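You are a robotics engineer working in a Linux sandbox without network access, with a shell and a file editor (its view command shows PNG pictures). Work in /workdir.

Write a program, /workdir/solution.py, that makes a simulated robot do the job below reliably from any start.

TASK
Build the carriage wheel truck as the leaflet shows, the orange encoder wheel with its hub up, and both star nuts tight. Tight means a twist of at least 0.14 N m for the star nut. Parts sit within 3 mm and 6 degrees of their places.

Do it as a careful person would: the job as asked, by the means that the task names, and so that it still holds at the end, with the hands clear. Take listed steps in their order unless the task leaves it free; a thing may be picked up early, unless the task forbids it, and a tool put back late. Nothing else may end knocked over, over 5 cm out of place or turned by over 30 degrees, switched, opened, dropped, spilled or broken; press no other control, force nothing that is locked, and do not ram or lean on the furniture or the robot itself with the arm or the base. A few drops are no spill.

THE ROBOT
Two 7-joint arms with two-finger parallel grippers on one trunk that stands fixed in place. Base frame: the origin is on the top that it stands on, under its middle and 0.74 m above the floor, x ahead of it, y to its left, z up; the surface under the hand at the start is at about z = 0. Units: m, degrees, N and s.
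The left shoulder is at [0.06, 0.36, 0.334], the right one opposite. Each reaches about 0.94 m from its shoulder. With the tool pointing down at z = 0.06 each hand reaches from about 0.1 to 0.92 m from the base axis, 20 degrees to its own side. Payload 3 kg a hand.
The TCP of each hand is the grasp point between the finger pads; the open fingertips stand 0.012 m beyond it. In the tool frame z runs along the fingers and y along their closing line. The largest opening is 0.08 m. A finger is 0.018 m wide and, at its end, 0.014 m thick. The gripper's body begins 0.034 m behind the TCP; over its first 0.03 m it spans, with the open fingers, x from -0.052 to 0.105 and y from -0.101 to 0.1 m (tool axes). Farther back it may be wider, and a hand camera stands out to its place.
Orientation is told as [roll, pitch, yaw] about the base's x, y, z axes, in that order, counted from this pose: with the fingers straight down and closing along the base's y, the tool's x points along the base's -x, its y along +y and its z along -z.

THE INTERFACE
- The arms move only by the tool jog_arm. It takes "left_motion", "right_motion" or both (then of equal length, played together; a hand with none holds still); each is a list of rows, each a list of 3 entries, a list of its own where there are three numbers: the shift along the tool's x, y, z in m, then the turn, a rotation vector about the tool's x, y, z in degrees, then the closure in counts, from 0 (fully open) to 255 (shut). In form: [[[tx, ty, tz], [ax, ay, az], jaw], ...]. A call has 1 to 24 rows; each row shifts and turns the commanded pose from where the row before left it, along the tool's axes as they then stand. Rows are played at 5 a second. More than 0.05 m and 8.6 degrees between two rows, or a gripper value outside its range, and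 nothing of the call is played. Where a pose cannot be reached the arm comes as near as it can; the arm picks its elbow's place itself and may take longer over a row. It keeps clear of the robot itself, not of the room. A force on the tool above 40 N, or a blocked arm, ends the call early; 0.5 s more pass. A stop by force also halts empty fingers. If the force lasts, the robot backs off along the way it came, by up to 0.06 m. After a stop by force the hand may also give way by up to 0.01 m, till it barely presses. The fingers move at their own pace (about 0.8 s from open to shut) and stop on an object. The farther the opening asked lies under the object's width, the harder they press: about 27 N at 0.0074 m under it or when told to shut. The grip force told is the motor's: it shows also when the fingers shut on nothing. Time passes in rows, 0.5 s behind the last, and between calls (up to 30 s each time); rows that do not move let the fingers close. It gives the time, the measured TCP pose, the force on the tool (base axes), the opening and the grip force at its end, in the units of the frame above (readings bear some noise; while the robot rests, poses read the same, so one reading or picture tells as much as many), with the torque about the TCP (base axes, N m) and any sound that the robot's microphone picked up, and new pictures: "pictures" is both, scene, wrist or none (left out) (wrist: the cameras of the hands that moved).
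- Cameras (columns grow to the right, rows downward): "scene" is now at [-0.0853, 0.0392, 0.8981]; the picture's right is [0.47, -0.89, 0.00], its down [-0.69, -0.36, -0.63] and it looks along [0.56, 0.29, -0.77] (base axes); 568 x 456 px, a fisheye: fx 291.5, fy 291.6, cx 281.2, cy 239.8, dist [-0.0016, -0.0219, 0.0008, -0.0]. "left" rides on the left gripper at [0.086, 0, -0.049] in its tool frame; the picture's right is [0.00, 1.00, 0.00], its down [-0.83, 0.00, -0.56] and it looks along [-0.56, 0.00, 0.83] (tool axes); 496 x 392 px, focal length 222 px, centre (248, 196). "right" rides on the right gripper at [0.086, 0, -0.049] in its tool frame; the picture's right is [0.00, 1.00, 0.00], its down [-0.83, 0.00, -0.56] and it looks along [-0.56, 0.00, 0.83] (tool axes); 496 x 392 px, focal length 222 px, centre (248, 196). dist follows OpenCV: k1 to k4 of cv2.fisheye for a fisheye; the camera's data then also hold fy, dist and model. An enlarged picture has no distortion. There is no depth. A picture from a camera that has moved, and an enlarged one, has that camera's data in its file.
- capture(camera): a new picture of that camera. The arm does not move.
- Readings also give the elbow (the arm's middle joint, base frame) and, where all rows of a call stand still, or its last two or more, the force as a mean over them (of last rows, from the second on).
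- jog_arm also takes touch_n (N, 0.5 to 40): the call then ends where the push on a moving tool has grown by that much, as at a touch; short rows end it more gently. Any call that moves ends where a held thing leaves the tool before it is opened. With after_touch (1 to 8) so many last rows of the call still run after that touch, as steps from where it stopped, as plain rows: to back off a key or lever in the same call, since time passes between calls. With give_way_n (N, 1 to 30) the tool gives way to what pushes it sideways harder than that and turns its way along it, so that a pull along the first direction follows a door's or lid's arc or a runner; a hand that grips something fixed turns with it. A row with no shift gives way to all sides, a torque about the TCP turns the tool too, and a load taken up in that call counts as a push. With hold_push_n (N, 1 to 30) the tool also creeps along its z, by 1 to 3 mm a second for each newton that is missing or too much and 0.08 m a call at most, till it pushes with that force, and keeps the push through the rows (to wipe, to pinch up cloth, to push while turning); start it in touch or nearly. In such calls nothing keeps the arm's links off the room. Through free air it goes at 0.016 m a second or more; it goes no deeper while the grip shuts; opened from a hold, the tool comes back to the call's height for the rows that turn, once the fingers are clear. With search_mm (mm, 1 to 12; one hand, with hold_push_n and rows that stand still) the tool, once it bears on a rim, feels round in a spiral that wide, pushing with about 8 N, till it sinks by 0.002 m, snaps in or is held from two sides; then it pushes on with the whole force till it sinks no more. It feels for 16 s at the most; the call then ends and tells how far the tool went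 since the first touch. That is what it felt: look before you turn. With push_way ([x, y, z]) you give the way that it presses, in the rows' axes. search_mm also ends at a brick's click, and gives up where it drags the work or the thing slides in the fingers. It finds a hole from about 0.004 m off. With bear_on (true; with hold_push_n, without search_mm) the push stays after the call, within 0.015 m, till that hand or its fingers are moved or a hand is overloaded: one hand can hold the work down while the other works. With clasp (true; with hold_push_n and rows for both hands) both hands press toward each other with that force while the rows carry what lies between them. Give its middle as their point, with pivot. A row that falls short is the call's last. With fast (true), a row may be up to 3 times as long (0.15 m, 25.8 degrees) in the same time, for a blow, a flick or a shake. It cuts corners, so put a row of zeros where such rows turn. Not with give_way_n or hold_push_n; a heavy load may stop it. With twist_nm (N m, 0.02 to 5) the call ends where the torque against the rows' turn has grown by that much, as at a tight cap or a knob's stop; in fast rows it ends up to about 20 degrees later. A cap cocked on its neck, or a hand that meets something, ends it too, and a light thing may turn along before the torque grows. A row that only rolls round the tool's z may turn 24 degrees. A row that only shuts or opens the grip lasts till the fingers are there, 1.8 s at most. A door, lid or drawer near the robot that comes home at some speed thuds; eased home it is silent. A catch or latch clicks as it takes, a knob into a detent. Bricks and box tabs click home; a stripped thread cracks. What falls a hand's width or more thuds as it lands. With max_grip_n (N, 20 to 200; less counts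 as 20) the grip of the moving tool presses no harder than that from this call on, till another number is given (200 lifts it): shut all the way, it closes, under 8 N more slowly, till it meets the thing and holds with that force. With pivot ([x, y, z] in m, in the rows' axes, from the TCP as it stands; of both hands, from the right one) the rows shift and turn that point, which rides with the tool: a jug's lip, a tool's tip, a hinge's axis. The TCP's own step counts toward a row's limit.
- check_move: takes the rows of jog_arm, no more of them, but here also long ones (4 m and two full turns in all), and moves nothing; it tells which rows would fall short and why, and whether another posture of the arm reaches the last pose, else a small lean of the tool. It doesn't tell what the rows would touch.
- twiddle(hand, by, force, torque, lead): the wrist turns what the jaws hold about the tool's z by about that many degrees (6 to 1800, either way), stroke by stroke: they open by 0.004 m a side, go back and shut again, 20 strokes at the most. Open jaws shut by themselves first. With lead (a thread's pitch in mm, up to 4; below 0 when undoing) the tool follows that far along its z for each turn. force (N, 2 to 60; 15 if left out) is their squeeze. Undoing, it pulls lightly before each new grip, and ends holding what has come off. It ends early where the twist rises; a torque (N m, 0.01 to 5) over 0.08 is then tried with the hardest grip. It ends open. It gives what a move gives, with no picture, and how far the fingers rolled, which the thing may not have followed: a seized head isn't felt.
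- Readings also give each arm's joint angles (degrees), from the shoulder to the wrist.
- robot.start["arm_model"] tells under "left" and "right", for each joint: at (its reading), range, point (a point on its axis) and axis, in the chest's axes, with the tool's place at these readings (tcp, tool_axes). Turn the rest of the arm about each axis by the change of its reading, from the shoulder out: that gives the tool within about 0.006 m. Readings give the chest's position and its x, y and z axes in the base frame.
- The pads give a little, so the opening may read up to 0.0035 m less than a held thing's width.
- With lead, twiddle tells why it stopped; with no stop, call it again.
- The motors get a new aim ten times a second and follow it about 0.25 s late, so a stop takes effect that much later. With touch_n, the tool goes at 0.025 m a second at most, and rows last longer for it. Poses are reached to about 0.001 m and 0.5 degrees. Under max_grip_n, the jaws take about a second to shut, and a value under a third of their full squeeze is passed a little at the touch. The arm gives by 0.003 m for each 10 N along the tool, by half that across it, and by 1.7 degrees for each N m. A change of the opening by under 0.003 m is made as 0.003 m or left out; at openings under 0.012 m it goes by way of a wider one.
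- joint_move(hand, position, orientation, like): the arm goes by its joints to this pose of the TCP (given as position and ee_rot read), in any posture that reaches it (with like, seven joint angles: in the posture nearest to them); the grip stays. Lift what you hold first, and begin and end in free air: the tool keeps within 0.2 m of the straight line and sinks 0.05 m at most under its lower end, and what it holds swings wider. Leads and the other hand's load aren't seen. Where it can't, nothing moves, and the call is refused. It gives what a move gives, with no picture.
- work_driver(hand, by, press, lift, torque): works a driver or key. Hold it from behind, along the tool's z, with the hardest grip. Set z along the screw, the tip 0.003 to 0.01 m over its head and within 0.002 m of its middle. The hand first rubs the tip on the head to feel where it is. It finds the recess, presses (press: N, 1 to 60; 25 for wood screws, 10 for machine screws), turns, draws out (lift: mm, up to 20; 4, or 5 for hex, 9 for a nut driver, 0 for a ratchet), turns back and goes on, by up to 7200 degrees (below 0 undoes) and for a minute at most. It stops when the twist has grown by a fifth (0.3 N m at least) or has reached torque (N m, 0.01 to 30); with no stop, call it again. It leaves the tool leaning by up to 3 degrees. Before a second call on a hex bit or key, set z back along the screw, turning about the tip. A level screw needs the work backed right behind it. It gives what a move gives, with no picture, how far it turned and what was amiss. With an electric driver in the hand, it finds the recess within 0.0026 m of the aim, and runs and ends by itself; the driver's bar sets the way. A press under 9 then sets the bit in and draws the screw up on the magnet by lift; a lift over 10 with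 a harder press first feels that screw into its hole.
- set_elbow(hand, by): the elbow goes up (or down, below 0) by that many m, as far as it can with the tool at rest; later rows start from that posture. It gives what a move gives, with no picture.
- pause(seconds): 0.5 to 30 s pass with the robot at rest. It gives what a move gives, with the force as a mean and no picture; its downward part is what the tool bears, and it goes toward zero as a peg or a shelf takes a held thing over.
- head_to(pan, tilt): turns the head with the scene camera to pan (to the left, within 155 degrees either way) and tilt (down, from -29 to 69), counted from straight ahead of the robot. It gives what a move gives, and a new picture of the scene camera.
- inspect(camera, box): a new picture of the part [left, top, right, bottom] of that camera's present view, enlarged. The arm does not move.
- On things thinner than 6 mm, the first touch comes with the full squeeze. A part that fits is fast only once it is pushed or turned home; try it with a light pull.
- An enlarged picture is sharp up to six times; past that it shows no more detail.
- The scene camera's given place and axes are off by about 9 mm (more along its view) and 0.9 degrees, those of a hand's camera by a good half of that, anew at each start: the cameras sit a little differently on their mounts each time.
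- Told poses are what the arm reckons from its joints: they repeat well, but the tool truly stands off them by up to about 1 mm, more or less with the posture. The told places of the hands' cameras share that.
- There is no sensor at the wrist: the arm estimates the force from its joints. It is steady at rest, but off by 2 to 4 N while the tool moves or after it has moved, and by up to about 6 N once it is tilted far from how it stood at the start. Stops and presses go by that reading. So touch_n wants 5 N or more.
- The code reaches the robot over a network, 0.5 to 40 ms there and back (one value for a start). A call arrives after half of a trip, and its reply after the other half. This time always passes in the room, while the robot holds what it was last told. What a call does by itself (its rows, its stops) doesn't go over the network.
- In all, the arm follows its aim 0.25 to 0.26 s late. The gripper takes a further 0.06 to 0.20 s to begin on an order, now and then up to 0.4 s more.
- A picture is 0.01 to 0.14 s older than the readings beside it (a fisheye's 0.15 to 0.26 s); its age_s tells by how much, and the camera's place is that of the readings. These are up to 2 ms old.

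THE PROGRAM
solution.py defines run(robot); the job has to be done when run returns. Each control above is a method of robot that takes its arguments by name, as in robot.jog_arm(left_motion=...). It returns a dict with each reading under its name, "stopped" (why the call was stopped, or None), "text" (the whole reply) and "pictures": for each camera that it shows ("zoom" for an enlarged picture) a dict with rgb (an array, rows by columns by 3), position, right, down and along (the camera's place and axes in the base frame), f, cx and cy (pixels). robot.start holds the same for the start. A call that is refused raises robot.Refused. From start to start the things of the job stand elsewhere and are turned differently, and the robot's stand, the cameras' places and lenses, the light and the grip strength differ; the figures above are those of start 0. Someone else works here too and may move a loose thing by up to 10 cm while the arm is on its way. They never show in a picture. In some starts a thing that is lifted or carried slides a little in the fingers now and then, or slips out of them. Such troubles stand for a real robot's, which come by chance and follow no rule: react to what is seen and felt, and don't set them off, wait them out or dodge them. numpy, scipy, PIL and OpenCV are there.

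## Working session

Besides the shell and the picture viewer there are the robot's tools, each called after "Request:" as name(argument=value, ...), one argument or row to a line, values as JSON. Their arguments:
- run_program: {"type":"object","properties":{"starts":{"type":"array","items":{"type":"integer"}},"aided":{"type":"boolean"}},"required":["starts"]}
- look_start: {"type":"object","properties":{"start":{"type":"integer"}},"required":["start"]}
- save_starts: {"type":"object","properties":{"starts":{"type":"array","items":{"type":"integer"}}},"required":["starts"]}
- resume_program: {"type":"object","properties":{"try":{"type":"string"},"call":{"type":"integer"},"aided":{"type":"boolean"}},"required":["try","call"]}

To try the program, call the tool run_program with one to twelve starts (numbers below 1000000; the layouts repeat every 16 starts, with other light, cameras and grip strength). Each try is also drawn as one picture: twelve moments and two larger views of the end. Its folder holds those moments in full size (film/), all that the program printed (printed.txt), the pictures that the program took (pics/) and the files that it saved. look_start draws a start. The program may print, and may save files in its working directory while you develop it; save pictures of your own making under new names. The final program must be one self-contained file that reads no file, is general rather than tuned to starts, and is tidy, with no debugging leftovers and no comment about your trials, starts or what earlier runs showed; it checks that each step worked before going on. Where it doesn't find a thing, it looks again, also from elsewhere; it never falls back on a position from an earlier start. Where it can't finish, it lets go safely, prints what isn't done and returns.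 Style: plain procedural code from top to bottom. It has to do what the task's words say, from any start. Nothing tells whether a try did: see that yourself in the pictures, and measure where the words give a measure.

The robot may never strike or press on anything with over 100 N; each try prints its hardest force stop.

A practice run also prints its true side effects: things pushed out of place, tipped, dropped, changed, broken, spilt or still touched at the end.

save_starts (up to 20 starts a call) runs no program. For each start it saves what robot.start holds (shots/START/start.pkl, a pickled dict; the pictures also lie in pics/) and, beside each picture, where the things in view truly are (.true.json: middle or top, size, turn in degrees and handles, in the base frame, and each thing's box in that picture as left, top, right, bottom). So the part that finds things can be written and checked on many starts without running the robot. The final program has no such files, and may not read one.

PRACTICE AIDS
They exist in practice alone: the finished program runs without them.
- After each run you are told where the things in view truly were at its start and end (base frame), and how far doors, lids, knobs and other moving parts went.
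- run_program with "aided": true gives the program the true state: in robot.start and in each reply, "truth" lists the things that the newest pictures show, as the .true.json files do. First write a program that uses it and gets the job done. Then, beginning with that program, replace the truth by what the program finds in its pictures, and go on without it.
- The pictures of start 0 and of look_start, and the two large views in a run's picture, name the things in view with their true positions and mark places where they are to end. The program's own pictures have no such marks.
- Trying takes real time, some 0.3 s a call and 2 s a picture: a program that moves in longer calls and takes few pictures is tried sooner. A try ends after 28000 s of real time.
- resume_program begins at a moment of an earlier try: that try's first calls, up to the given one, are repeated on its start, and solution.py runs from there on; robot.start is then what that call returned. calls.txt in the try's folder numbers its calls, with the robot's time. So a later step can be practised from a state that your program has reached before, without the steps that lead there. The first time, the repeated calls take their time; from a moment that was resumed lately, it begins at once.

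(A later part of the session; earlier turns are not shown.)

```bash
    """The lean of the tool at which the held part is upright."""
    return np.degrees(np.arctan2(held["axes"][0, 2], -held["axes"][2, 2]))


def see_seat(robot, hand, seat):
    """How far above its seat a part is on its stud, or None if it is not there."""
    place, yaw = seat_place(seat), WORLD["plate"][1]
    corners = kind_corners(seat["kind"], place, turn([0, 0, yaw]))
    view = hand_view(robot, hand, np.vstack([corners, corners + (STUD_TOP - seat["z"]) * UP]), 6)
    spins = np.arange(0, 51, 8.5) if seat["kind"] == "nut" else [0]
    fits = [fit_pose([(view, KINDS[seat["kind"]]["model"])], place + z * UP, turn([0, 0, yaw + spin]),
                     [0.0004, 0.0004, 0.001, 0.3, 0.3, 4], (6, 3))
            for z in np.arange(0, STUD_TOP - seat["z"] + 0.002, 0.002) for spin in spins]
    best, _, share = max(fits, key=lambda fit: fit[2] - 2 * (fit[0][2] - place[2]))
    return best[2] - place[2] if share > 0.35 else None
EOF
cat > p8_job.py <<'EOF'


# ---------------------------------------------------------------- picking and placing

def grasp_height(kind, lean):
    """The TCP's height over a part's underside, with the fingertips just clear."""
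    return KINDS[kind]["shelf"] + 0.002 + 0.012 * np.cos(np.radians(lean)) + 0.009 * abs(np.sin(np.radians(lean)))


def open_width(kind):
    return KINDS[kind]["width"] + 0.012


def grasp_options(hand, part, seat):
    """Ranked ways to take a part: above it, where it is measured, and round it."""
    kind, options = part["kind"], []
    for lean in (0, 15, 30, 45):
        if (hand, lean) not in seat["barred"]:
            for yaw in yaws_at(hand, part["place"], 180 if kind == "bar" else None, part["yaw"]):
                grasp = pose_of(at(part["place"], grasp_height(kind, lean)), yaw, lean)
                options.append([raised(backed(grasp, 0.06)), backed(grasp, 0.06), grasp])
    return rank(hand, options, open_width(kind), obstacles(but=part))


def likely_parts(kind):
    """The loose parts of a kind, no more of them than are still wanted."""
    wanted = sum(seat["kind"] == kind and not seat["filled"] for seat in WORLD["seats"])
    return sorted((part for part in WORLD["loose"] if part["kind"] == kind), key=lambda part: -part["score"])[:wanted]


def go_over_part(robot, seat):
    """Takes a hand over a part for this seat. Returns the hand, the part and the poses that take it."""
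    if not likely_parts(seat["kind"]):
        survey(robot)
    if not likely_parts(seat["kind"]):
        look_about(robot, seat["kind"])
    choices = []
    for part in likely_parts(seat["kind"]):
        for hand in ARMS:
            ranked = grasp_options(hand, part, seat)
            if ranked:
                choices.append((ranked[0][0] + 0.3 * ARMS[hand]["parked"] + part.get("misses", 0), hand, part, ranked))
    for _, hand, part, ranked in sorted(choices, key=lambda choice: choice[0]):
        use(robot, hand)
        set_jaws(robot, hand, open_width(part["kind"]))
        poses = go_to_best(robot, hand, ranked)
        if poses:
            return hand, part, poses
    WORLD["loose"] = [part for part in WORLD["loose"] if part["kind"] != seat["kind"]]
    seat["barred"].clear()
    raise Trouble(f"no {seat['kind']} was found in reach")


def pick(robot, seat):
    """Picks up a part for this seat. Returns the hand that holds it."""
    kind = seat["kind"]
    for _ in range(4):
        hand, part, (above, near, grasp) = go_over_part(robot, seat)
        settle(robot)
        x, y, span = *part["place"][:2], 0.16 if kind == "bar" else 0.12
        found = take_stock(top_view([hand_view(robot, hand)], x - span, x + span, y - span, y + span))
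        part = min((new for new in found if new["kind"] == kind), default=part, key=lambda new: apart(new["place"], grasp))
        if apart(part["place"], grasp) < 0.02:
            if not see_part(robot, hand, part, 0.01):
                WORLD["loose"] = [other for other in WORLD["loose"] if other is not part]
                continue
            yaw = grasp[3] + wrap(part["yaw"] - grasp[3], 180) * (kind == "bar")
            grasp = pose_of(at(part["place"], grasp[2]), yaw, grasp[4])
            if rank(hand, [[backed(grasp, 0.06), grasp]], open_width(kind), obstacles(but=part)):
                break
    else:
        raise Trouble(f"no {kind} was where it had been seen")
    arm = ARMS[hand]
    move(robot, hand, backed(grasp, 0.06))
    move(robot, hand, backed(grasp, 0.035))
    settle(robot)
    if not see_part(robot, hand, part, 0.003):
        raise Trouble(f"the {kind} is no longer there")
    offset = (grasp[2] * UP - 0.035 * tool_axes(*grasp[3:])[:, 2])
    aim(robot, hand, np.zeros(3), part["place"] + offset, 0.0006)
    shift(robot, hand, part["place"] + grasp[2] * UP - arm["place"], touch_n=9)
    if arm["place"][2] > part["place"][2] + grasp[2] + 0.003:
        raise Trouble(f"the fingers met something over the {kind}")
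    set_jaws(robot, hand, 0.0)
    settle(robot)
    WORLD["loose"] = [other for other in WORLD["loose"] if other is not part]
    spin = arm["pose"][3] + wrap(part["yaw"] - arm["pose"][3], 180) * (kind != "bar") if kind != "nut" else part["yaw"]
    arm["held"] = dict(kind=kind, place=(part["place"] - arm["place"]) @ arm["axes"] * [1, 0, 1],
                       axes=arm["axes"].T @ turn([0, 0, spin]), share=0.6)
    if not see_held(robot, hand):
        raise Trouble(f"the {kind} is not gripped as it should be")
    away = part["place"] / np.linalg.norm(part["place"]) * (0.025 if kind == "bar" and apart(grasp, (0, 0)) < 0.2 else 0)
    move(robot, hand, pose_of(backed(grasp, 0.03)[:3] + away, *grasp[3:]), pose_of(above[:3] + away, *above[3:]))
    return hand


def holding_pose(held, place, yaw):
    """The pose that holds the part upright with its underside at a place."""
    lean = upright_lean(held)
    return pose_of(place - tool_axes(yaw, lean) @ held["place"], yaw, lean)


def seat_options(hand, seat):
    """Ranked ways to put the held part on: above the stud, and as far down as the hand's body lets it go."""
    held, place = ARMS[hand]["held"], seat_place(seat)
    skew = bearing(tool_axes(0, upright_lean(held)) @ held["axes"][:, 0])
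    options = []
    for yaw in yaws_at(hand, place, 180 if seat["kind"] == "bar" else None, WORLD["plate"][1] - skew):
        down = holding_pose(held, place, yaw)
        options.append([raised(down), raised(down, max(down[2], STUD_TOP - 0.029))])
    return rank(hand, options, ARMS[hand]["opening"] + 0.006, obstacles())


def thread_on(robot, hand, seat):
    """Brings the held part down over its stud. Tells whether it went on."""
    arm, held = ARMS[hand], ARMS[hand]["held"]
    options = seat_options(hand, seat)
    poses = go_to_best(robot, hand, options)
    if not poses:
        seat["barred"].add((hand, int(round(upright_lean(held) / 15)) * 15))
        raise Trouble("the stud is out of reach with this grip")
    tip = seat_place(dict(seat, z=PIN_TOP if seat["kind"] == "encoder" else STUD_TOP))
    for _ in range(3):
        yaw = poses[0][3]
        if seat["kind"] == "bar":
            yaw += wrap(WORLD["plate"][1] - bearing(tool_axes(yaw, upright_lean(held)) @ held["axes"][:, 0]), 180)
        before = held["place"], upright_lean(held)
        move(robot, hand, holding_pose(held, tip + 0.008 * UP, yaw))
        settle(robot)
        if not see_held(robot, hand):
            raise Trouble(f"the {seat['kind']} has slid too far in the fingers")
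        if np.linalg.norm(held["place"] - before[0]) < 0.002 and abs(upright_lean(held) - before[1]) < 1.5:
            break
    if seat["kind"] == "bar":
        level_bar(robot, hand)
    aim(robot, hand, held["place"], tip + 0.003 * UP, 0.00025)

    def underside():
        return (arm["place"] + arm["axes"] @ held["place"])[2]

    lowest = max(poses[1][2] - 0.002, STUD_TOP - 0.03)
    shift(robot, hand, (lowest - arm["place"][2]) * UP, touch_n=10)
    check_grip(hand)
    if underside() > tip[2] - 0.004:
        jog(robot, hand, [[[0, 0, 0], [0, 0, 0], arm["jaw"]]] * 2, hold_push_n=8, search_mm=3,
            push_way=(-UP @ arm["axes"]).tolist())
        check_grip(hand)
    return underside() < tip[2] - 0.004


def level_bar(robot, hand):
    """Turns the held bar level and along the plate by small corrections."""
    arm = ARMS[hand]
    for _ in range(5):
        along = arm["axes"] @ arm["held"]["axes"][:, 0]
        miss = wrap(WORLD["plate"][1] - bearing(along), 180) * UP + np.degrees(along[2]) * np.cross(UP, along)
        if abs(miss[2]) < 0.2 and np.hypot(*miss[:2]) < 0.6:
            break
        jog(robot, hand, [[[0, 0, 0], (0.7 * np.clip(miss, -4, 4) @ arm["axes"]).tolist(), arm["jaw"]]])
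        settle(robot)


def let_go(robot, hand):
    """Opens the fingers a little and rises."""
    arm = ARMS[hand]
    set_jaws(robot, hand, KINDS[arm["held"]["kind"]]["width"] + 0.008)
    arm["held"] = None
    move(robot, hand, raised(arm["pose"]))


def put_on(robot, hand, seat):
    """Puts the held part on its stud and sees that it is there."""
    for _ in range(3):
        see_plate(robot, hand)
        if not see_held(robot, hand):
            raise Trouble(f"the {seat['kind']} has slid too far in the fingers")
        if thread_on(robot, hand, seat):
            break
        move(robot, hand, raised(ARMS[hand]["pose"]))
    else:
        raise Trouble(f"the {seat['kind']} does not go on")
    let_go(robot, hand)
    seat["filled"] = True


def put_down(robot, hand):
    """Stands the held part on a free spot of the table."""
    arm, held, points = ARMS[hand], ARMS[hand]["held"], obstacles()
    size = KINDS[held["kind"]]["half"][0]
    spots = [np.array([x, y, 0]) for x in np.arange(0.15, 0.5, 0.03) for y in np.arange(-0.3, 0.31, 0.03)]
    spots.sort(key=lambda spot: apart(spot, (0.33, 0.05 * SIDE[hand])) * 0.25
               - min(0.08, np.hypot(*(points[:, :2] - spot[:2]).T).min() - size))
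    for spot in spots[:12]:
        options = [holding_pose(held, spot, yaw) for yaw in yaws_at(hand, spot)]
        options = [[raised(pose), pose] for pose in options if clearance([pose], 0.08, points, held) > 0.008]
        poses = go_to_best(robot, hand, rank(hand, options, open_width(held["kind"]), points))
        if poses:
            move(robot, hand, raised(poses[1], poses[1][2] + 0.02))
            shift(robot, hand, -0.026 * UP, touch_n=7)
            WORLD["loose"].append(dict(kind=held["kind"], place=spot, score=2.0, yaw=bearing(arm["axes"] @ held["axes"][:, 0])))
            return let_go(robot, hand)
    raise Trouble("there is no free spot")


def recover(robot):
    """After trouble: nothing in the fingers, and the hands above everything."""
    for hand, arm in ARMS.items():
        if not arm["parked"]:
            held = arm["held"]
            on_table = held and (arm["place"] + arm["axes"] @ held["place"])[2] < 0.004
            if held and (on_table or arm["opening"] < 0.004):
                set_jaws(robot, hand, open_width(held["kind"]))
                arm["held"] = None
            if arm["place"][2] < TRAVEL_Z - 0.005:
                move(robot, hand, raised(backed(arm["pose"], 0.06 * (arm["place"][2] < 0.04))))
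            if arm["held"]:
                put_down(robot, hand)


# ---------------------------------------------------------------- the nuts

def tighten(robot, seat):
    """Runs a nut down its stud until it is tight."""
    def options(hand):
        place = seat_place(seat)
        poses = [pose_of(place + grasp_height("nut", 0) * UP, yaw) for yaw in yaws_at(hand, place)]
        return rank(hand, [[raised(pose), pose] for pose in poses], open_width("nut"), obstacles())

    for hand in sorted(ARMS, key=lambda hand: min([cost for cost, _ in options(hand)] + [99]) + 0.3 * ARMS[hand]["parked"]):
        use(robot, hand)
        set_jaws(robot, hand, open_width("nut"))
        see_plate(robot, hand)
        height = see_seat(robot, hand, seat)
        if height is None:
            seat["filled"] = False
            raise Trouble("the nut is not on its stud")
        poses = go_to_best(robot, hand, options(hand))
        if poses:
            break
    else:
        raise Trouble("the nut is out of reach")
    arm, seated = ARMS[hand], poses[1]
    move(robot, hand, raised(seated, seated[2] + height + 0.02))
    settle(robot)
    aim(robot, hand, np.zeros(3), seated[:3] + (height + 0.018) * UP, 0.0004)
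    if not shift(robot, hand, -0.018 * UP, touch_n=9):
        raise Trouble("the fingers met something over the nut")
    stop = None
    while not stop and arm["place"][2] > seated[2] - 0.002:
        stop = note(robot.twiddle(hand=hand, by=720, force=15, torque=0.2, lead=PITCH_MM))["stopped"]
    set_jaws(robot, hand, open_width("nut"))
    move(robot, hand, raised(arm["pose"]))
    see_plate(robot, hand)
    height = see_seat(robot, hand, seat)
    if height is None or height > 0.002:
        raise Trouble("the nut is not down")
    seat["tight"] = True


# ---------------------------------------------------------------- the job

def begin(robot):
    """Parks the arms, finds the things, and corrects the head camera's findings by the plate."""
    for hand in SIDE:
        ARMS[hand] = dict(jaw=0, held=None, parked=False, calibrated=False, mount=(CAMERA_PLACE, CAMERA_AXES),
                          lens=robot.start["pictures"][hand])
    stack = [("spacer", 0.014), ("wheel", 0.024), ("spacer", 0.042)]
    seats = [(kind, stud, z) for kind, z in stack for stud in (-1, 1)]
    seats += [("encoder", 0, 0.026), ("bar", 0, 0.052), ("nut", -1, 0.062), ("nut", 1, 0.062)]
    WORLD.update({"plate": None, "leaflet": None, "loose": [], "head error": np.zeros(3),
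                  "seats": [dict(kind=kind, stud=stud, z=z, filled=False, tight=False, barred=set()) for kind, stud, z in seats]})
    note(robot.start)
    for hand in sorted(ARMS, key=lambda hand: -SIDE[hand] * ARMS[hand]["place"][1]):
        high = raised(ARMS[hand]["pose"], 0.4)
        move(robot, hand, high, pose_of((min(high[0], 0.5), *high[1:3]), *high[3:]), park_pose(hand))
        ARMS[hand]["parked"] = True
    survey(robot)
    if WORLD["plate"] is None:
        look_about(robot, "plate")
    if WORLD["plate"] is None:
        raise Trouble("the plate was not found")
    rough = WORLD["plate"][0]
    hand = "left" if rough[1] > 0 else "right"
    use(robot, hand)
    see_plate(robot, hand)
    error = at(WORLD["plate"][0] - rough, 0.0)
    if np.linalg.norm(error) < 0.04:
        WORLD["head error"] = error
        WORLD["leaflet"] = WORLD["leaflet"] and (WORLD["leaflet"][0] + error, WORLD["leaflet"][1])
        for part in WORLD["loose"]:
            part["place"] = part["place"] + error


def fill(robot, seat):
    """One step of the leaflet."""
    if not seat["filled"]:
        hand = pick(robot, seat)
        put_on(robot, hand, seat)
        if seat["kind"] != "nut":
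            see_plate(robot, hand)
            height = see_seat(robot, hand, seat)
            if height is None:
                seat["filled"] = False
                raise Trouble(f"the {seat['kind']} is not on its stud")
    if seat["kind"] == "nut":
        tighten(robot, seat)


def run(robot):
    begin(robot)
    for seat in WORLD["seats"]:
        for attempt in range(8):
            try:
                if attempt:
                    recover(robot)
                fill(robot, seat)
                print(f"{seat['kind']} is on")
                break
            except Trouble as trouble:
                print(f"{seat['kind']}: {trouble}")
        else:
            print("not done")
            return
    for hand in ARMS:
        park(robot, hand)
    print("done")
EOF
cat > x_log.py <<'EOF'


import pickle,functools,traceback,time,builtins,re
np.set_printoptions(suppress=True,precision=2,linewidth=220)
LOG=[];CTX=[];DBG=[];ST=dict(t=0,checks=0,truth=[],calls=0)
def dbg(*a): DBG.append('%6.1f '%ST['t']+'  '*len(CTX)+' '.join(str(x) for x in a))
def print(*a): dbg('>>>',*a); builtins.print('%.0f'%ST['t'],*a)
def _ctx(name,after=None,quiet=False):
    f=globals()[name]
    def g(*a,**k):
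        if not quiet: dbg(name,*[x if isinstance(x,str) else (x.get('kind'),x.get('stud','')) for x in a if isinstance(x,(str,dict)) and (isinstance(x,str) or 'kind' in x)])
        CTX.append(name)
        try: r=f(*a,**k)
        finally: CTX.pop()
        if after: after(r,*a,**k)
        return r
    globals()[name]=g
def _pose(p): return '[%.1f %.1f %.1f y%.1f l%.1f]'%(*(p[:3]*1000),*p[3:])
_note=note
def note(r):
    ST['t']=r.get('time_s',ST['t']);ST['truth']=r.get('truth') or ST['truth']
    ex=[l for l in r['text'].split('\n') if l and not l.startswith(('left_','right_','chest','head pan','time_s','truth')) and 'joints allow' not in l and 'picture' not in l]
    r2=_note(r)
    if ex or r.get('stopped'):
        dbg('!!',r.get('stopped') if r.get('stopped') and not any(r['stopped'] in e for e in ex) else '',[e[:230].replace("; the commanded pose now lies on the row's line, as far along as the tool got",'') for e in ex],[(_pose(a['pose']),a['opening'],r[h+'_force']) for h,a in ARMS.items() if not a['parked']])
    ST['last']=r
    return r2
_hv=hand_view
def hand_view(robot,hand,*a,**k):
    v=_hv(robot,hand,*a,**k);arm=ARMS[hand]
    LOG.append(dict(v,tag='/'.join(CTX[-2:]),h=hand,t=ST['t'],mount=arm['mount'],held=arm['held'] and dict(arm['held']),plate=WORLD['plate'],fits=[]));v['id']=len(LOG)-1
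    return v
_fp=fit_pose
def fit_pose(sights,*a,**k):
    r=_fp(sights,*a,**k)
    if 'id' in sights[0][0]: LOG[sights[0][0]['id']]['fits'].append(r)
    return r
def _sh(): return 'v%d sh %s'%(len(LOG)-1,' '.join('%.2f'%f[2] for f in LOG[-1]['fits'][-2:]))
for n in ('survey','look_about','pick','put_on','put_down','recover','tighten','search_plate','let_go','thread_on'): _ctx(n)
_ctx('take_stock',lambda r,*a:dbg('stock',len(LOG)-1,' '.join('%s(%.0f,%.0f)%.1f'%(p['kind'][:3],*(p['place'][:2]*1000),p['score']) for p in r)),True)
_ctx('calibrate',lambda r,rb,h:dbg('calibrated',h,(ARMS[h]['mount'][0]-CAMERA_PLACE)*1000,turn_vector(ARMS[h]['mount'][1]@CAMERA_AXES.T),_sh()),True)
_ctx('see_plate',lambda r,rb,h:dbg('plate',h,WORLD['plate'][0]*1000,'%.2f'%WORLD['plate'][1],_sh()),True)
_ctx('see_part',lambda r,rb,h,p,*a:dbg('part',r,p['kind'],p['place']*1000,'%.1f'%p['yaw'],_sh()),True)
_ctx('see_held',lambda r,rb,h:dbg('held',r,ARMS[h]['held']['place']*1000,'lean %.1f'%upright_lean(ARMS[h]['held']),'skew %.2f'%bearing(tool_axes(0,upright_lean(ARMS[h]['held']))@ARMS[h]['held']['axes'][:,0]),'w',ARMS[h]['opening'],_sh()),True)
_ctx('see_seat',lambda r,rb,h,s:dbg('seat',s['kind'],None if r is None else '%.2f'%(r*1000),'v%d sh %.2f'%(len(LOG)-1,max(f[2] for f in LOG[-1]['fits']))),True)
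_ctx('go_to_best',lambda r,rb,h,k:dbg('goto',h,r and _pose(r[-1]),'of',len(k),'checks',ST['checks']),True)
_ctx('aim',lambda r,rb,h,p,t,tol:dbg('aim',(ARMS[h]['place']+ARMS[h]['axes']@p-t)*1000),True)
class _R:
    def __init__(s,r): s.r=r;s.start=r.start;s.Refused=r.Refused
    def __getattr__(s,n):
        f=getattr(s.r,n)
        def g(**k):
            r=f(**k);ST['calls']+=1
            if n=='check_move':
                ST['checks']+=1
                if 'short' in r['text'] and VERBOSE: dbg('chk',r['text'][:230])
            return r
        return g
VERBOSE=False
_run=run
def run(robot):
    t0=time.time()
    try: _run(_R(robot))
    except Exception: DBG.append(traceback.format_exc());raise
    finally:
        builtins.print('real %.0f cpu %.0f pics %d checks %d calls %d'%(time.time()-t0,time.process_time(),len(LOG),ST['checks'],ST['calls']))
        for v in LOG: v['rgb']=cv2.imencode('.jpg',v['rgb'],[1,97,cv2.IMWRITE_JPEG_SAMPLING_FACTOR,cv2.IMWRITE_JPEG_SAMPLING_FACTOR_444])[1]
        pickle.dump(LOG,open('log.pkl','wb'));open('dbg.txt','w').write('\n'.join(DBG)+'\n')
EOF
cat > mkd.sh <<'EOF'
#!/bin/bash
cd /workdir/dev; cat p1_head.py p2_geom.py p3_fit.py p3m_models.py p4_find.py p5_arm.py p6_plan.py p7_look.py p8_job.py > prod.py; cat prod.py x_log.py "$@" > ../solution.py; python3 -m pyflakes prod.py 2>/dev/null; python3 -c "import ast;ast.parse(open('/workdir/solution.py').read())"; wc -l prod.py
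EOF
chmod +x mkd.sh; ./mkd.sh; python3 -c "
exec(open('prod.py').read());print(CAMERA_AXES)"; df -h /workdir | tail -1
```

```text
1265 prod.py
[[ 5.06140245e-17 -8.26589749e-01 -5.62804928e-01]
 [ 1.00000000e+00  6.12323400e-17  0.00000000e+00]
 [ 3.44618627e-17 -5.62804928e-01  8.26589749e-01]]
/dev/vda        252G  2.1G   80G   3% /
```

```bash
cd /workdir/dev; wc -l p*.py x_log.py; cat p1_head.py p2_geom.py p3_fit.py p3m_models.py
```

```text
    11 p1_head.py
    58 p2_geom.py
   140 p3_fit.py
    80 p3m_models.py
   120 p4_find.py
   192 p5_arm.py
   138 p6_plan.py
   200 p7_look.py
   326 p8_job.py
  1265 prod.py
    68 x_log.py
  2598 total
"""Builds the carriage wheel truck.

The head camera finds the parts. The hand cameras, calibrated on their own finger
pads, measure each part on the table and again in the grip, and measure the plate
just before a part goes onto a stud. Lengths are in m, angles in degrees.
"""
import cv2
import numpy as np
from scipy.ndimage import gaussian_filter1d
from scipy.spatial.transform import Rotation

# ---------------------------------------------------------------- geometry

UP = np.array([0.0, 0.0, 1.0])
TOOL_DOWN = np.diag([-1.0, 1.0, -1.0])


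def turn(vector):
    """Rotation matrix of a rotation vector in degrees."""
    return cv2.Rodrigues(np.radians(np.asarray(vector, float)))[0]


def turn_vector(matrix):
    return Rotation.from_matrix(matrix).as_rotvec(degrees=True)


def tool_axes(yaw, lean=0.0):
    """Tool pointing down; a lean raises its camera side."""
    return turn([0, 0, yaw]) @ turn([0, lean, 0]) @ TOOL_DOWN


def bearing(v):
    return np.degrees(np.arctan2(v[1], v[0]))


def wrap(angle, period=360.0):
    return (angle + period / 2) % period - period / 2


def at(xy, z):
    return np.array([xy[0], xy[1], z])


def apart(a, b):
    """Distance as seen from above."""
    return np.hypot(a[0] - b[0], a[1] - b[1])


def box_corners(half_x, half_y, z0, z1):
    return np.array([[a * half_x, b * half_y, z] for a in (-1, 1) for b in (-1, 1) for z in (z0, z1)])


def project(view, points):
    """Pixels of points in a view: a picture with its camera's place and axes."""
    d = (np.asarray(points, float) - view["place"]) @ view["axes"]
    if "dist" in view:
        r = np.maximum(np.hypot(d[..., 0], d[..., 1]), 1e-9)
        angle = np.arctan2(r, d[..., 2])
        scale = angle * (1 + sum(k * angle ** (2 * i + 2) for i, k in enumerate(view["dist"]))) / r
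    else:
        scale = 1 / np.maximum(d[..., 2], 1e-3)
    return np.stack([view["cx"] + view["f"] * d[..., 0] * scale, view["cy"] + view["f"] * d[..., 1] * scale], -1)


def inside(view, pixels, margin):
    height, width = view["rgb"].shape[:2]
    return ((pixels > margin) & (pixels < np.array([width, height]) - margin)).all(-1)


# ---------------------------------------------------------------- fitting edge models to pictures
# A model is a list of edges. An edge has sample points, its direction there, the way in which
# its colour channel falls off, and the channel's name ("any" is a step in lightness either way).

def channel(rgb, name):
    r, g, b = np.moveaxis(rgb.astype(np.float32), -1, 0)
    if name == "green":
        return (g - r) / (g + r + 20)
    if name == "warm":
        return (r - b) / (r + b + 20)
    light = np.log((r + g + b) / 3 + 12)
    return -light if name == "dark" else light


def line_edge(a, b, outward, colour, count):
    a, b = np.array(a, float), np.array(b, float)
    points = a + np.linspace(0, 1, count)[:, None] * (b - a)
    return points, np.tile(b - a, (count, 1)), np.tile(np.array(outward, float), (count, 1)), colour


def arc_edge(radius, z, colour, start=0.0, span=360.0, count=40, centre=(0.0, 0.0)):
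    angle = np.radians(start + span * (np.arange(count) + 0.5) / count)
    out = np.stack([np.cos(angle), np.sin(angle), 0 * angle], 1)
    return at(centre, z) + radius * out, np.cross(UP, out), out, colour


def strongest_step(image, pixels, normals, reach, either_way):
    """Offset and size of the steepest fall of an image along each normal."""
    s = np.arange(-reach - 3, reach + 3.01, 0.5)
    along = normals[:, ::-1] * [-1, 1]
    profile = 0
    for k in range(-2, 3):
        grid = ((pixels + k * along - 0.5)[:, None] + s[:, None] * normals[:, None]).astype(np.float32)
        profile = profile + cv2.remap(image, grid[..., 0], grid[..., 1], cv2.INTER_LINEAR,
                                      borderMode=cv2.BORDER_REPLICATE) / 5
    fall = -gaussian_filter1d(profile, 1.6, axis=1, order=1)
    fall = np.abs(fall) if either_way else fall
    i = fall[:, 6:-6].argmax(1) + 6
    a, b, c = (fall[np.arange(len(i)), i + k] for k in (-1, 0, 1))
    offset = s[i] + 0.5 * np.clip(0.5 * (a - c) / np.minimum(a - 2 * b + c, -1e-9), -1, 1)
    return offset, 2 * b * ((b >= a) & (b >= c))


def drawn_edges(view, model, place, axes):
    """Each edge of a placed model in a view: its visible points, their pixels and normals, its channel."""
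    for points, tangents, outward, colour in model((view["place"] - place) @ axes):
        world = points @ axes.T + place
        pixels = project(view, world)
        tangent = project(view, world + 1e-3 * tangents @ axes.T) - pixels
        normals = tangent[:, ::-1] * [1, -1] / np.linalg.norm(tangent, axis=1, keepdims=True).clip(1e-12)
        normals *= np.sign(((project(view, world + 1e-5 * outward @ axes.T) - pixels) * normals).sum(1))[:, None]
        seen = inside(view, pixels, 5) & ~hidden_by_fingers(view, world)
        if seen.any():
            if colour not in view:
                view[colour] = channel(view["rgb"], colour)
            yield points[seen], pixels[seen], normals[seen], colour


def match_edges(view, model, place, axes, reach):
    """Pairs a placed model's points with edge pixels. Also tells how many points were sought."""
    found, sought = [(np.zeros((0, 3)), np.zeros((0, 2)), np.zeros((0, 2)))], 0
    for points, pixels, normals, colour in drawn_edges(view, model, place, axes):
        offset, size = strongest_step(view[colour], pixels, normals, reach, colour == "any")
        hits = pixels + offset[:, None] * normals
        good = (size > 0.02) & inside(view, hits, 4)
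        found.append((points[good], hits[good], normals[good]))
        sought += len(points)
    return [np.vstack(column) for column in zip(*found)], sought


def edge_share(view, model, place, axes):
    """The share of a placed model's points that lie on an edge."""
    (points, hits, normals), sought = match_edges(view, model, place, axes, 3)
    misfit = ((project(view, points @ axes.T + place) - hits) * normals).sum(1)
    return (np.abs(misfit) < 1.5).sum() / max(20, sought)


def hidden_by_fingers(view, points):
    """Which points lie behind the fingers of the hand that carries the camera."""
    hidden = np.zeros(len(points), bool)
    if "tool" in view:
        place, axes, opening = view["tool"]
        eye = (view["place"] - place) @ axes
        rays = (points - place) @ axes - eye
        for x in (0.0095, 0.003, -0.003, -0.0095):
            t = (x - eye[0]) / np.minimum(rays[:, 0], -1e-6)
            y, z = np.abs(eye[1] + t * rays[:, 1]) - opening / 2, eye[2] + t * rays[:, 2]
            splay = np.maximum(0, -0.006 - z)
            hidden |= (t < 1) & (z < 0.0125) & (y > -0.0006 + 0.6 * splay) & (y < 0.016 + splay)
    return hidden


def fit_pose(sights, place, axes, spread, reaches, centre=(0, 0, 0)):
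    """Fits a rigid pose to edges in (view, model) pairs.

    spread: how far the start may be off, as a shift (m) and a turn about centre (degrees).
    reaches: the search widths in pixels, round by round.
    Returns the place, the axes and the share of the model's points that lie on an edge.
    """
    spread = np.array(spread, float)
    pivot = place + axes @ centre

    def pose(x):
        rotation = turn(x[3:] * spread[3:])
        return pivot + rotation @ (place - pivot) + x[:3] * spread[:3], rotation @ axes

    def misfit(x):
        p, a = pose(x)
        return np.concatenate([((project(view, points @ a.T + p) - hits) * normals).sum(1)
                               for (view, _), ((points, hits, normals), _) in zip(sights, pairs)])

    x = np.zeros(6)
    for reach in reaches:
        pairs = [match_edges(view, model, *pose(x), reach) for view, model in sights]
        for scale in np.maximum(0.6, reach * np.array([0.4, 0.2, 0.1, 0.1])):
            r = misfit(x)
            slopes = np.stack([(misfit(x + 1e-3 * e) - r) / 1e-3 for e in np.eye(6)], 1)
            weight = 0.25 / (scale ** 2 + r ** 2)
            x = x - np.linalg.solve(slopes.T @ (slopes * weight[:, None]) + np.eye(6), slopes.T @ (weight * r) + x)
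    share = (np.abs(misfit(x)) < 1.5).sum() / max(20, sum(sought for _, sought in pairs))
    return (*pose(x), share)


def slide_onto_edges(view, model, poses, reach):
    """Shifts each of some trial poses across a view. Returns the one with the most of the model on edges."""
    shifts = np.stack(np.meshgrid(*[np.arange(-reach, reach + 1, 2)] * 2), -1).reshape(-1, 2)
    height, width = view["rgb"].shape[:2]
    slopes, best = {}, (-np.inf, *poses[0])
    for place, axes in poses:
        score = np.zeros(len(shifts))
        for _, pixels, normals, colour in drawn_edges(view, model, place, axes):
            if colour not in slopes:
                slopes[colour] = np.dstack(np.gradient(cv2.GaussianBlur(view[colour], (0, 0), 1.5))[::-1])
            u, v = np.moveaxis((pixels + shifts[:, None]).astype(int), -1, 0)
            fall = -(slopes[colour][v.clip(0, height - 1), u.clip(0, width - 1)] * normals).sum(-1)
            score += np.tanh((np.abs(fall) if colour == "any" else fall) / 0.05).sum(1)
        if score.max() > best[0]:
            depth = (place - view["place"]) @ view["axes"][:, 2]
            best = score.max(), place + view["axes"][:, :2] @ shifts[score.argmax()] * depth / view["f"], axes
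    return best[1:]


# ---------------------------------------------------------------- the things' shapes
# Each model gives the edges that an eye sees. A thing's origin is the middle of its underside.

def pad_model(opening):
    """The black finger pads, in the tool frame."""
    edges = []
    for side in (-1, 1):
        y = side * (opening / 2 + np.array([0.0015, 0.0065, 0.00812, 0.00945]))
        edges += [line_edge((0.0092, y[3], -0.004), (0.0092, y[3], 0.008), (0, side, 0), "dark", 12),
                  line_edge((0.00694, y[0], 0.01123), (0.00694, y[1], 0.01123), UP, "dark", 8),
                  line_edge((-0.00766, y[0], -0.006), (-0.00766, y[1], -0.006), -UP, "dark", 8),
                  line_edge((-0.007, y[2], -0.006), (0.005, y[2], -0.006), (0, side, 0), "dark", 12)]
    return lambda eye: edges


def plate_model(ends=True, sides=True, rough=False):
    """The plate's top edges. A side face that is in view mirrors the table, so its edge is only a rough one."""
    def model(eye):
        edges = []
        for out, half, run, count in [((1, 0, 0), 0.11985, 0.036, 24)] * ends + [((0, 1, 0), 0.03985, 0.116, 48)] * sides:
            for normal in (np.array(out), -np.array(out)):
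                if rough or eye @ normal < half:
                    middle, along = normal * half + 0.0125 * UP, np.cross(UP, normal) * run
                    edges.append(line_edge(middle - along, middle + along, normal, "green", count))
        return edges
    return model


def spacer_model(eye):
    near = bearing(eye)
    return [arc_edge(0.009, 0.0092, "warm", near + 100, 160), arc_edge(0.009, 0.0008, "warm", near - 70, 140)]


def wheel_model(eye):
    near = bearing(eye)
    return [arc_edge(0.0097, 0.018, "dark"), arc_edge(0.007, 0.018, "light", count=30),
            arc_edge(0.026, 0.018, "any", near + 95, 170, 30), arc_edge(0.026, 0.0, "any", near - 60, 120, 20)]


def encoder_model(eye):
    near = bearing(eye)
    return [arc_edge(0.017, 0.0075, "warm", near - 70, 140), arc_edge(0.017, 0.0095, "warm", near + 95, 45, 12),
            arc_edge(0.017, 0.0095, "warm", near - 140, 45, 12), arc_edge(0.008, 0.0245, "warm", near + 130, 100, 16),
            arc_edge(0.0035, 0.0243, "dark", count=20)]


def bar_model(eye):
    edges = [arc_edge(radius, 0.01, "any", count=20, centre=(x, 0))
             for x, radius in ((-0.08, 0.0047), (0, 0.0037), (0.08, 0.0047))]
    return edges + [line_edge((-0.094, y, 0.01), (0.094, y, 0.01), (0, y, 0), "any", 30) for y in (-0.013, 0.013)]


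def nut_model(eye):
    """The hole, and the outline of the seven-pointed star: its top on the far side, its foot on the near side."""
    edges = [arc_edge(0.0043, 0.016, "dark", count=30)]
    for tip in np.arange(7) * 360 / 7:
        for valley in (tip - 180 / 7, tip + 180 / 7):
            a, b = turn([0, 0, tip])[:, 0] * 0.016, turn([0, 0, valley])[:, 0] * 0.0132
            off = abs(wrap(bearing(a + b) - bearing(eye)))
            if off > 105 or off < 55:
                z = (0.015 if off > 105 else 0.005) * UP
                edges.append(line_edge(0.85 * a + 0.15 * b + z, 0.15 * a + 0.85 * b + z, a + b, "dark", 6))
    return edges


# half: half the length and width. width: where it is gripped. shelf: the fingertips stay above this.
KINDS = {
    "spacer": dict(half=(0.009, 0.009), height=0.010, width=0.018, shelf=0.0, model=spacer_model),
    "wheel": dict(half=(0.026, 0.026), height=0.018, width=0.052, shelf=0.0, model=wheel_model),
    "encoder": dict(half=(0.0185, 0.0185), height=0.025, width=0.016, shelf=0.011, model=encoder_model),
    "bar": dict(half=(0.098, 0.013), height=0.010, width=0.026, shelf=0.0, model=bar_model),
    "nut": dict(half=(0.016, 0.016), height=0.016, width=0.032, shelf=0.003, model=nut_model),
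}
PLATE_TOP, STUD_TOP, PIN_TOP, STUD_OFFSET, PITCH_MM = 0.014, 0.076, 0.060, 0.08, 1.25


def kind_corners(kind, place, axes):
    return box_corners(*KINDS[kind]["half"], 0, KINDS[kind]["height"]) @ axes.T + place
```

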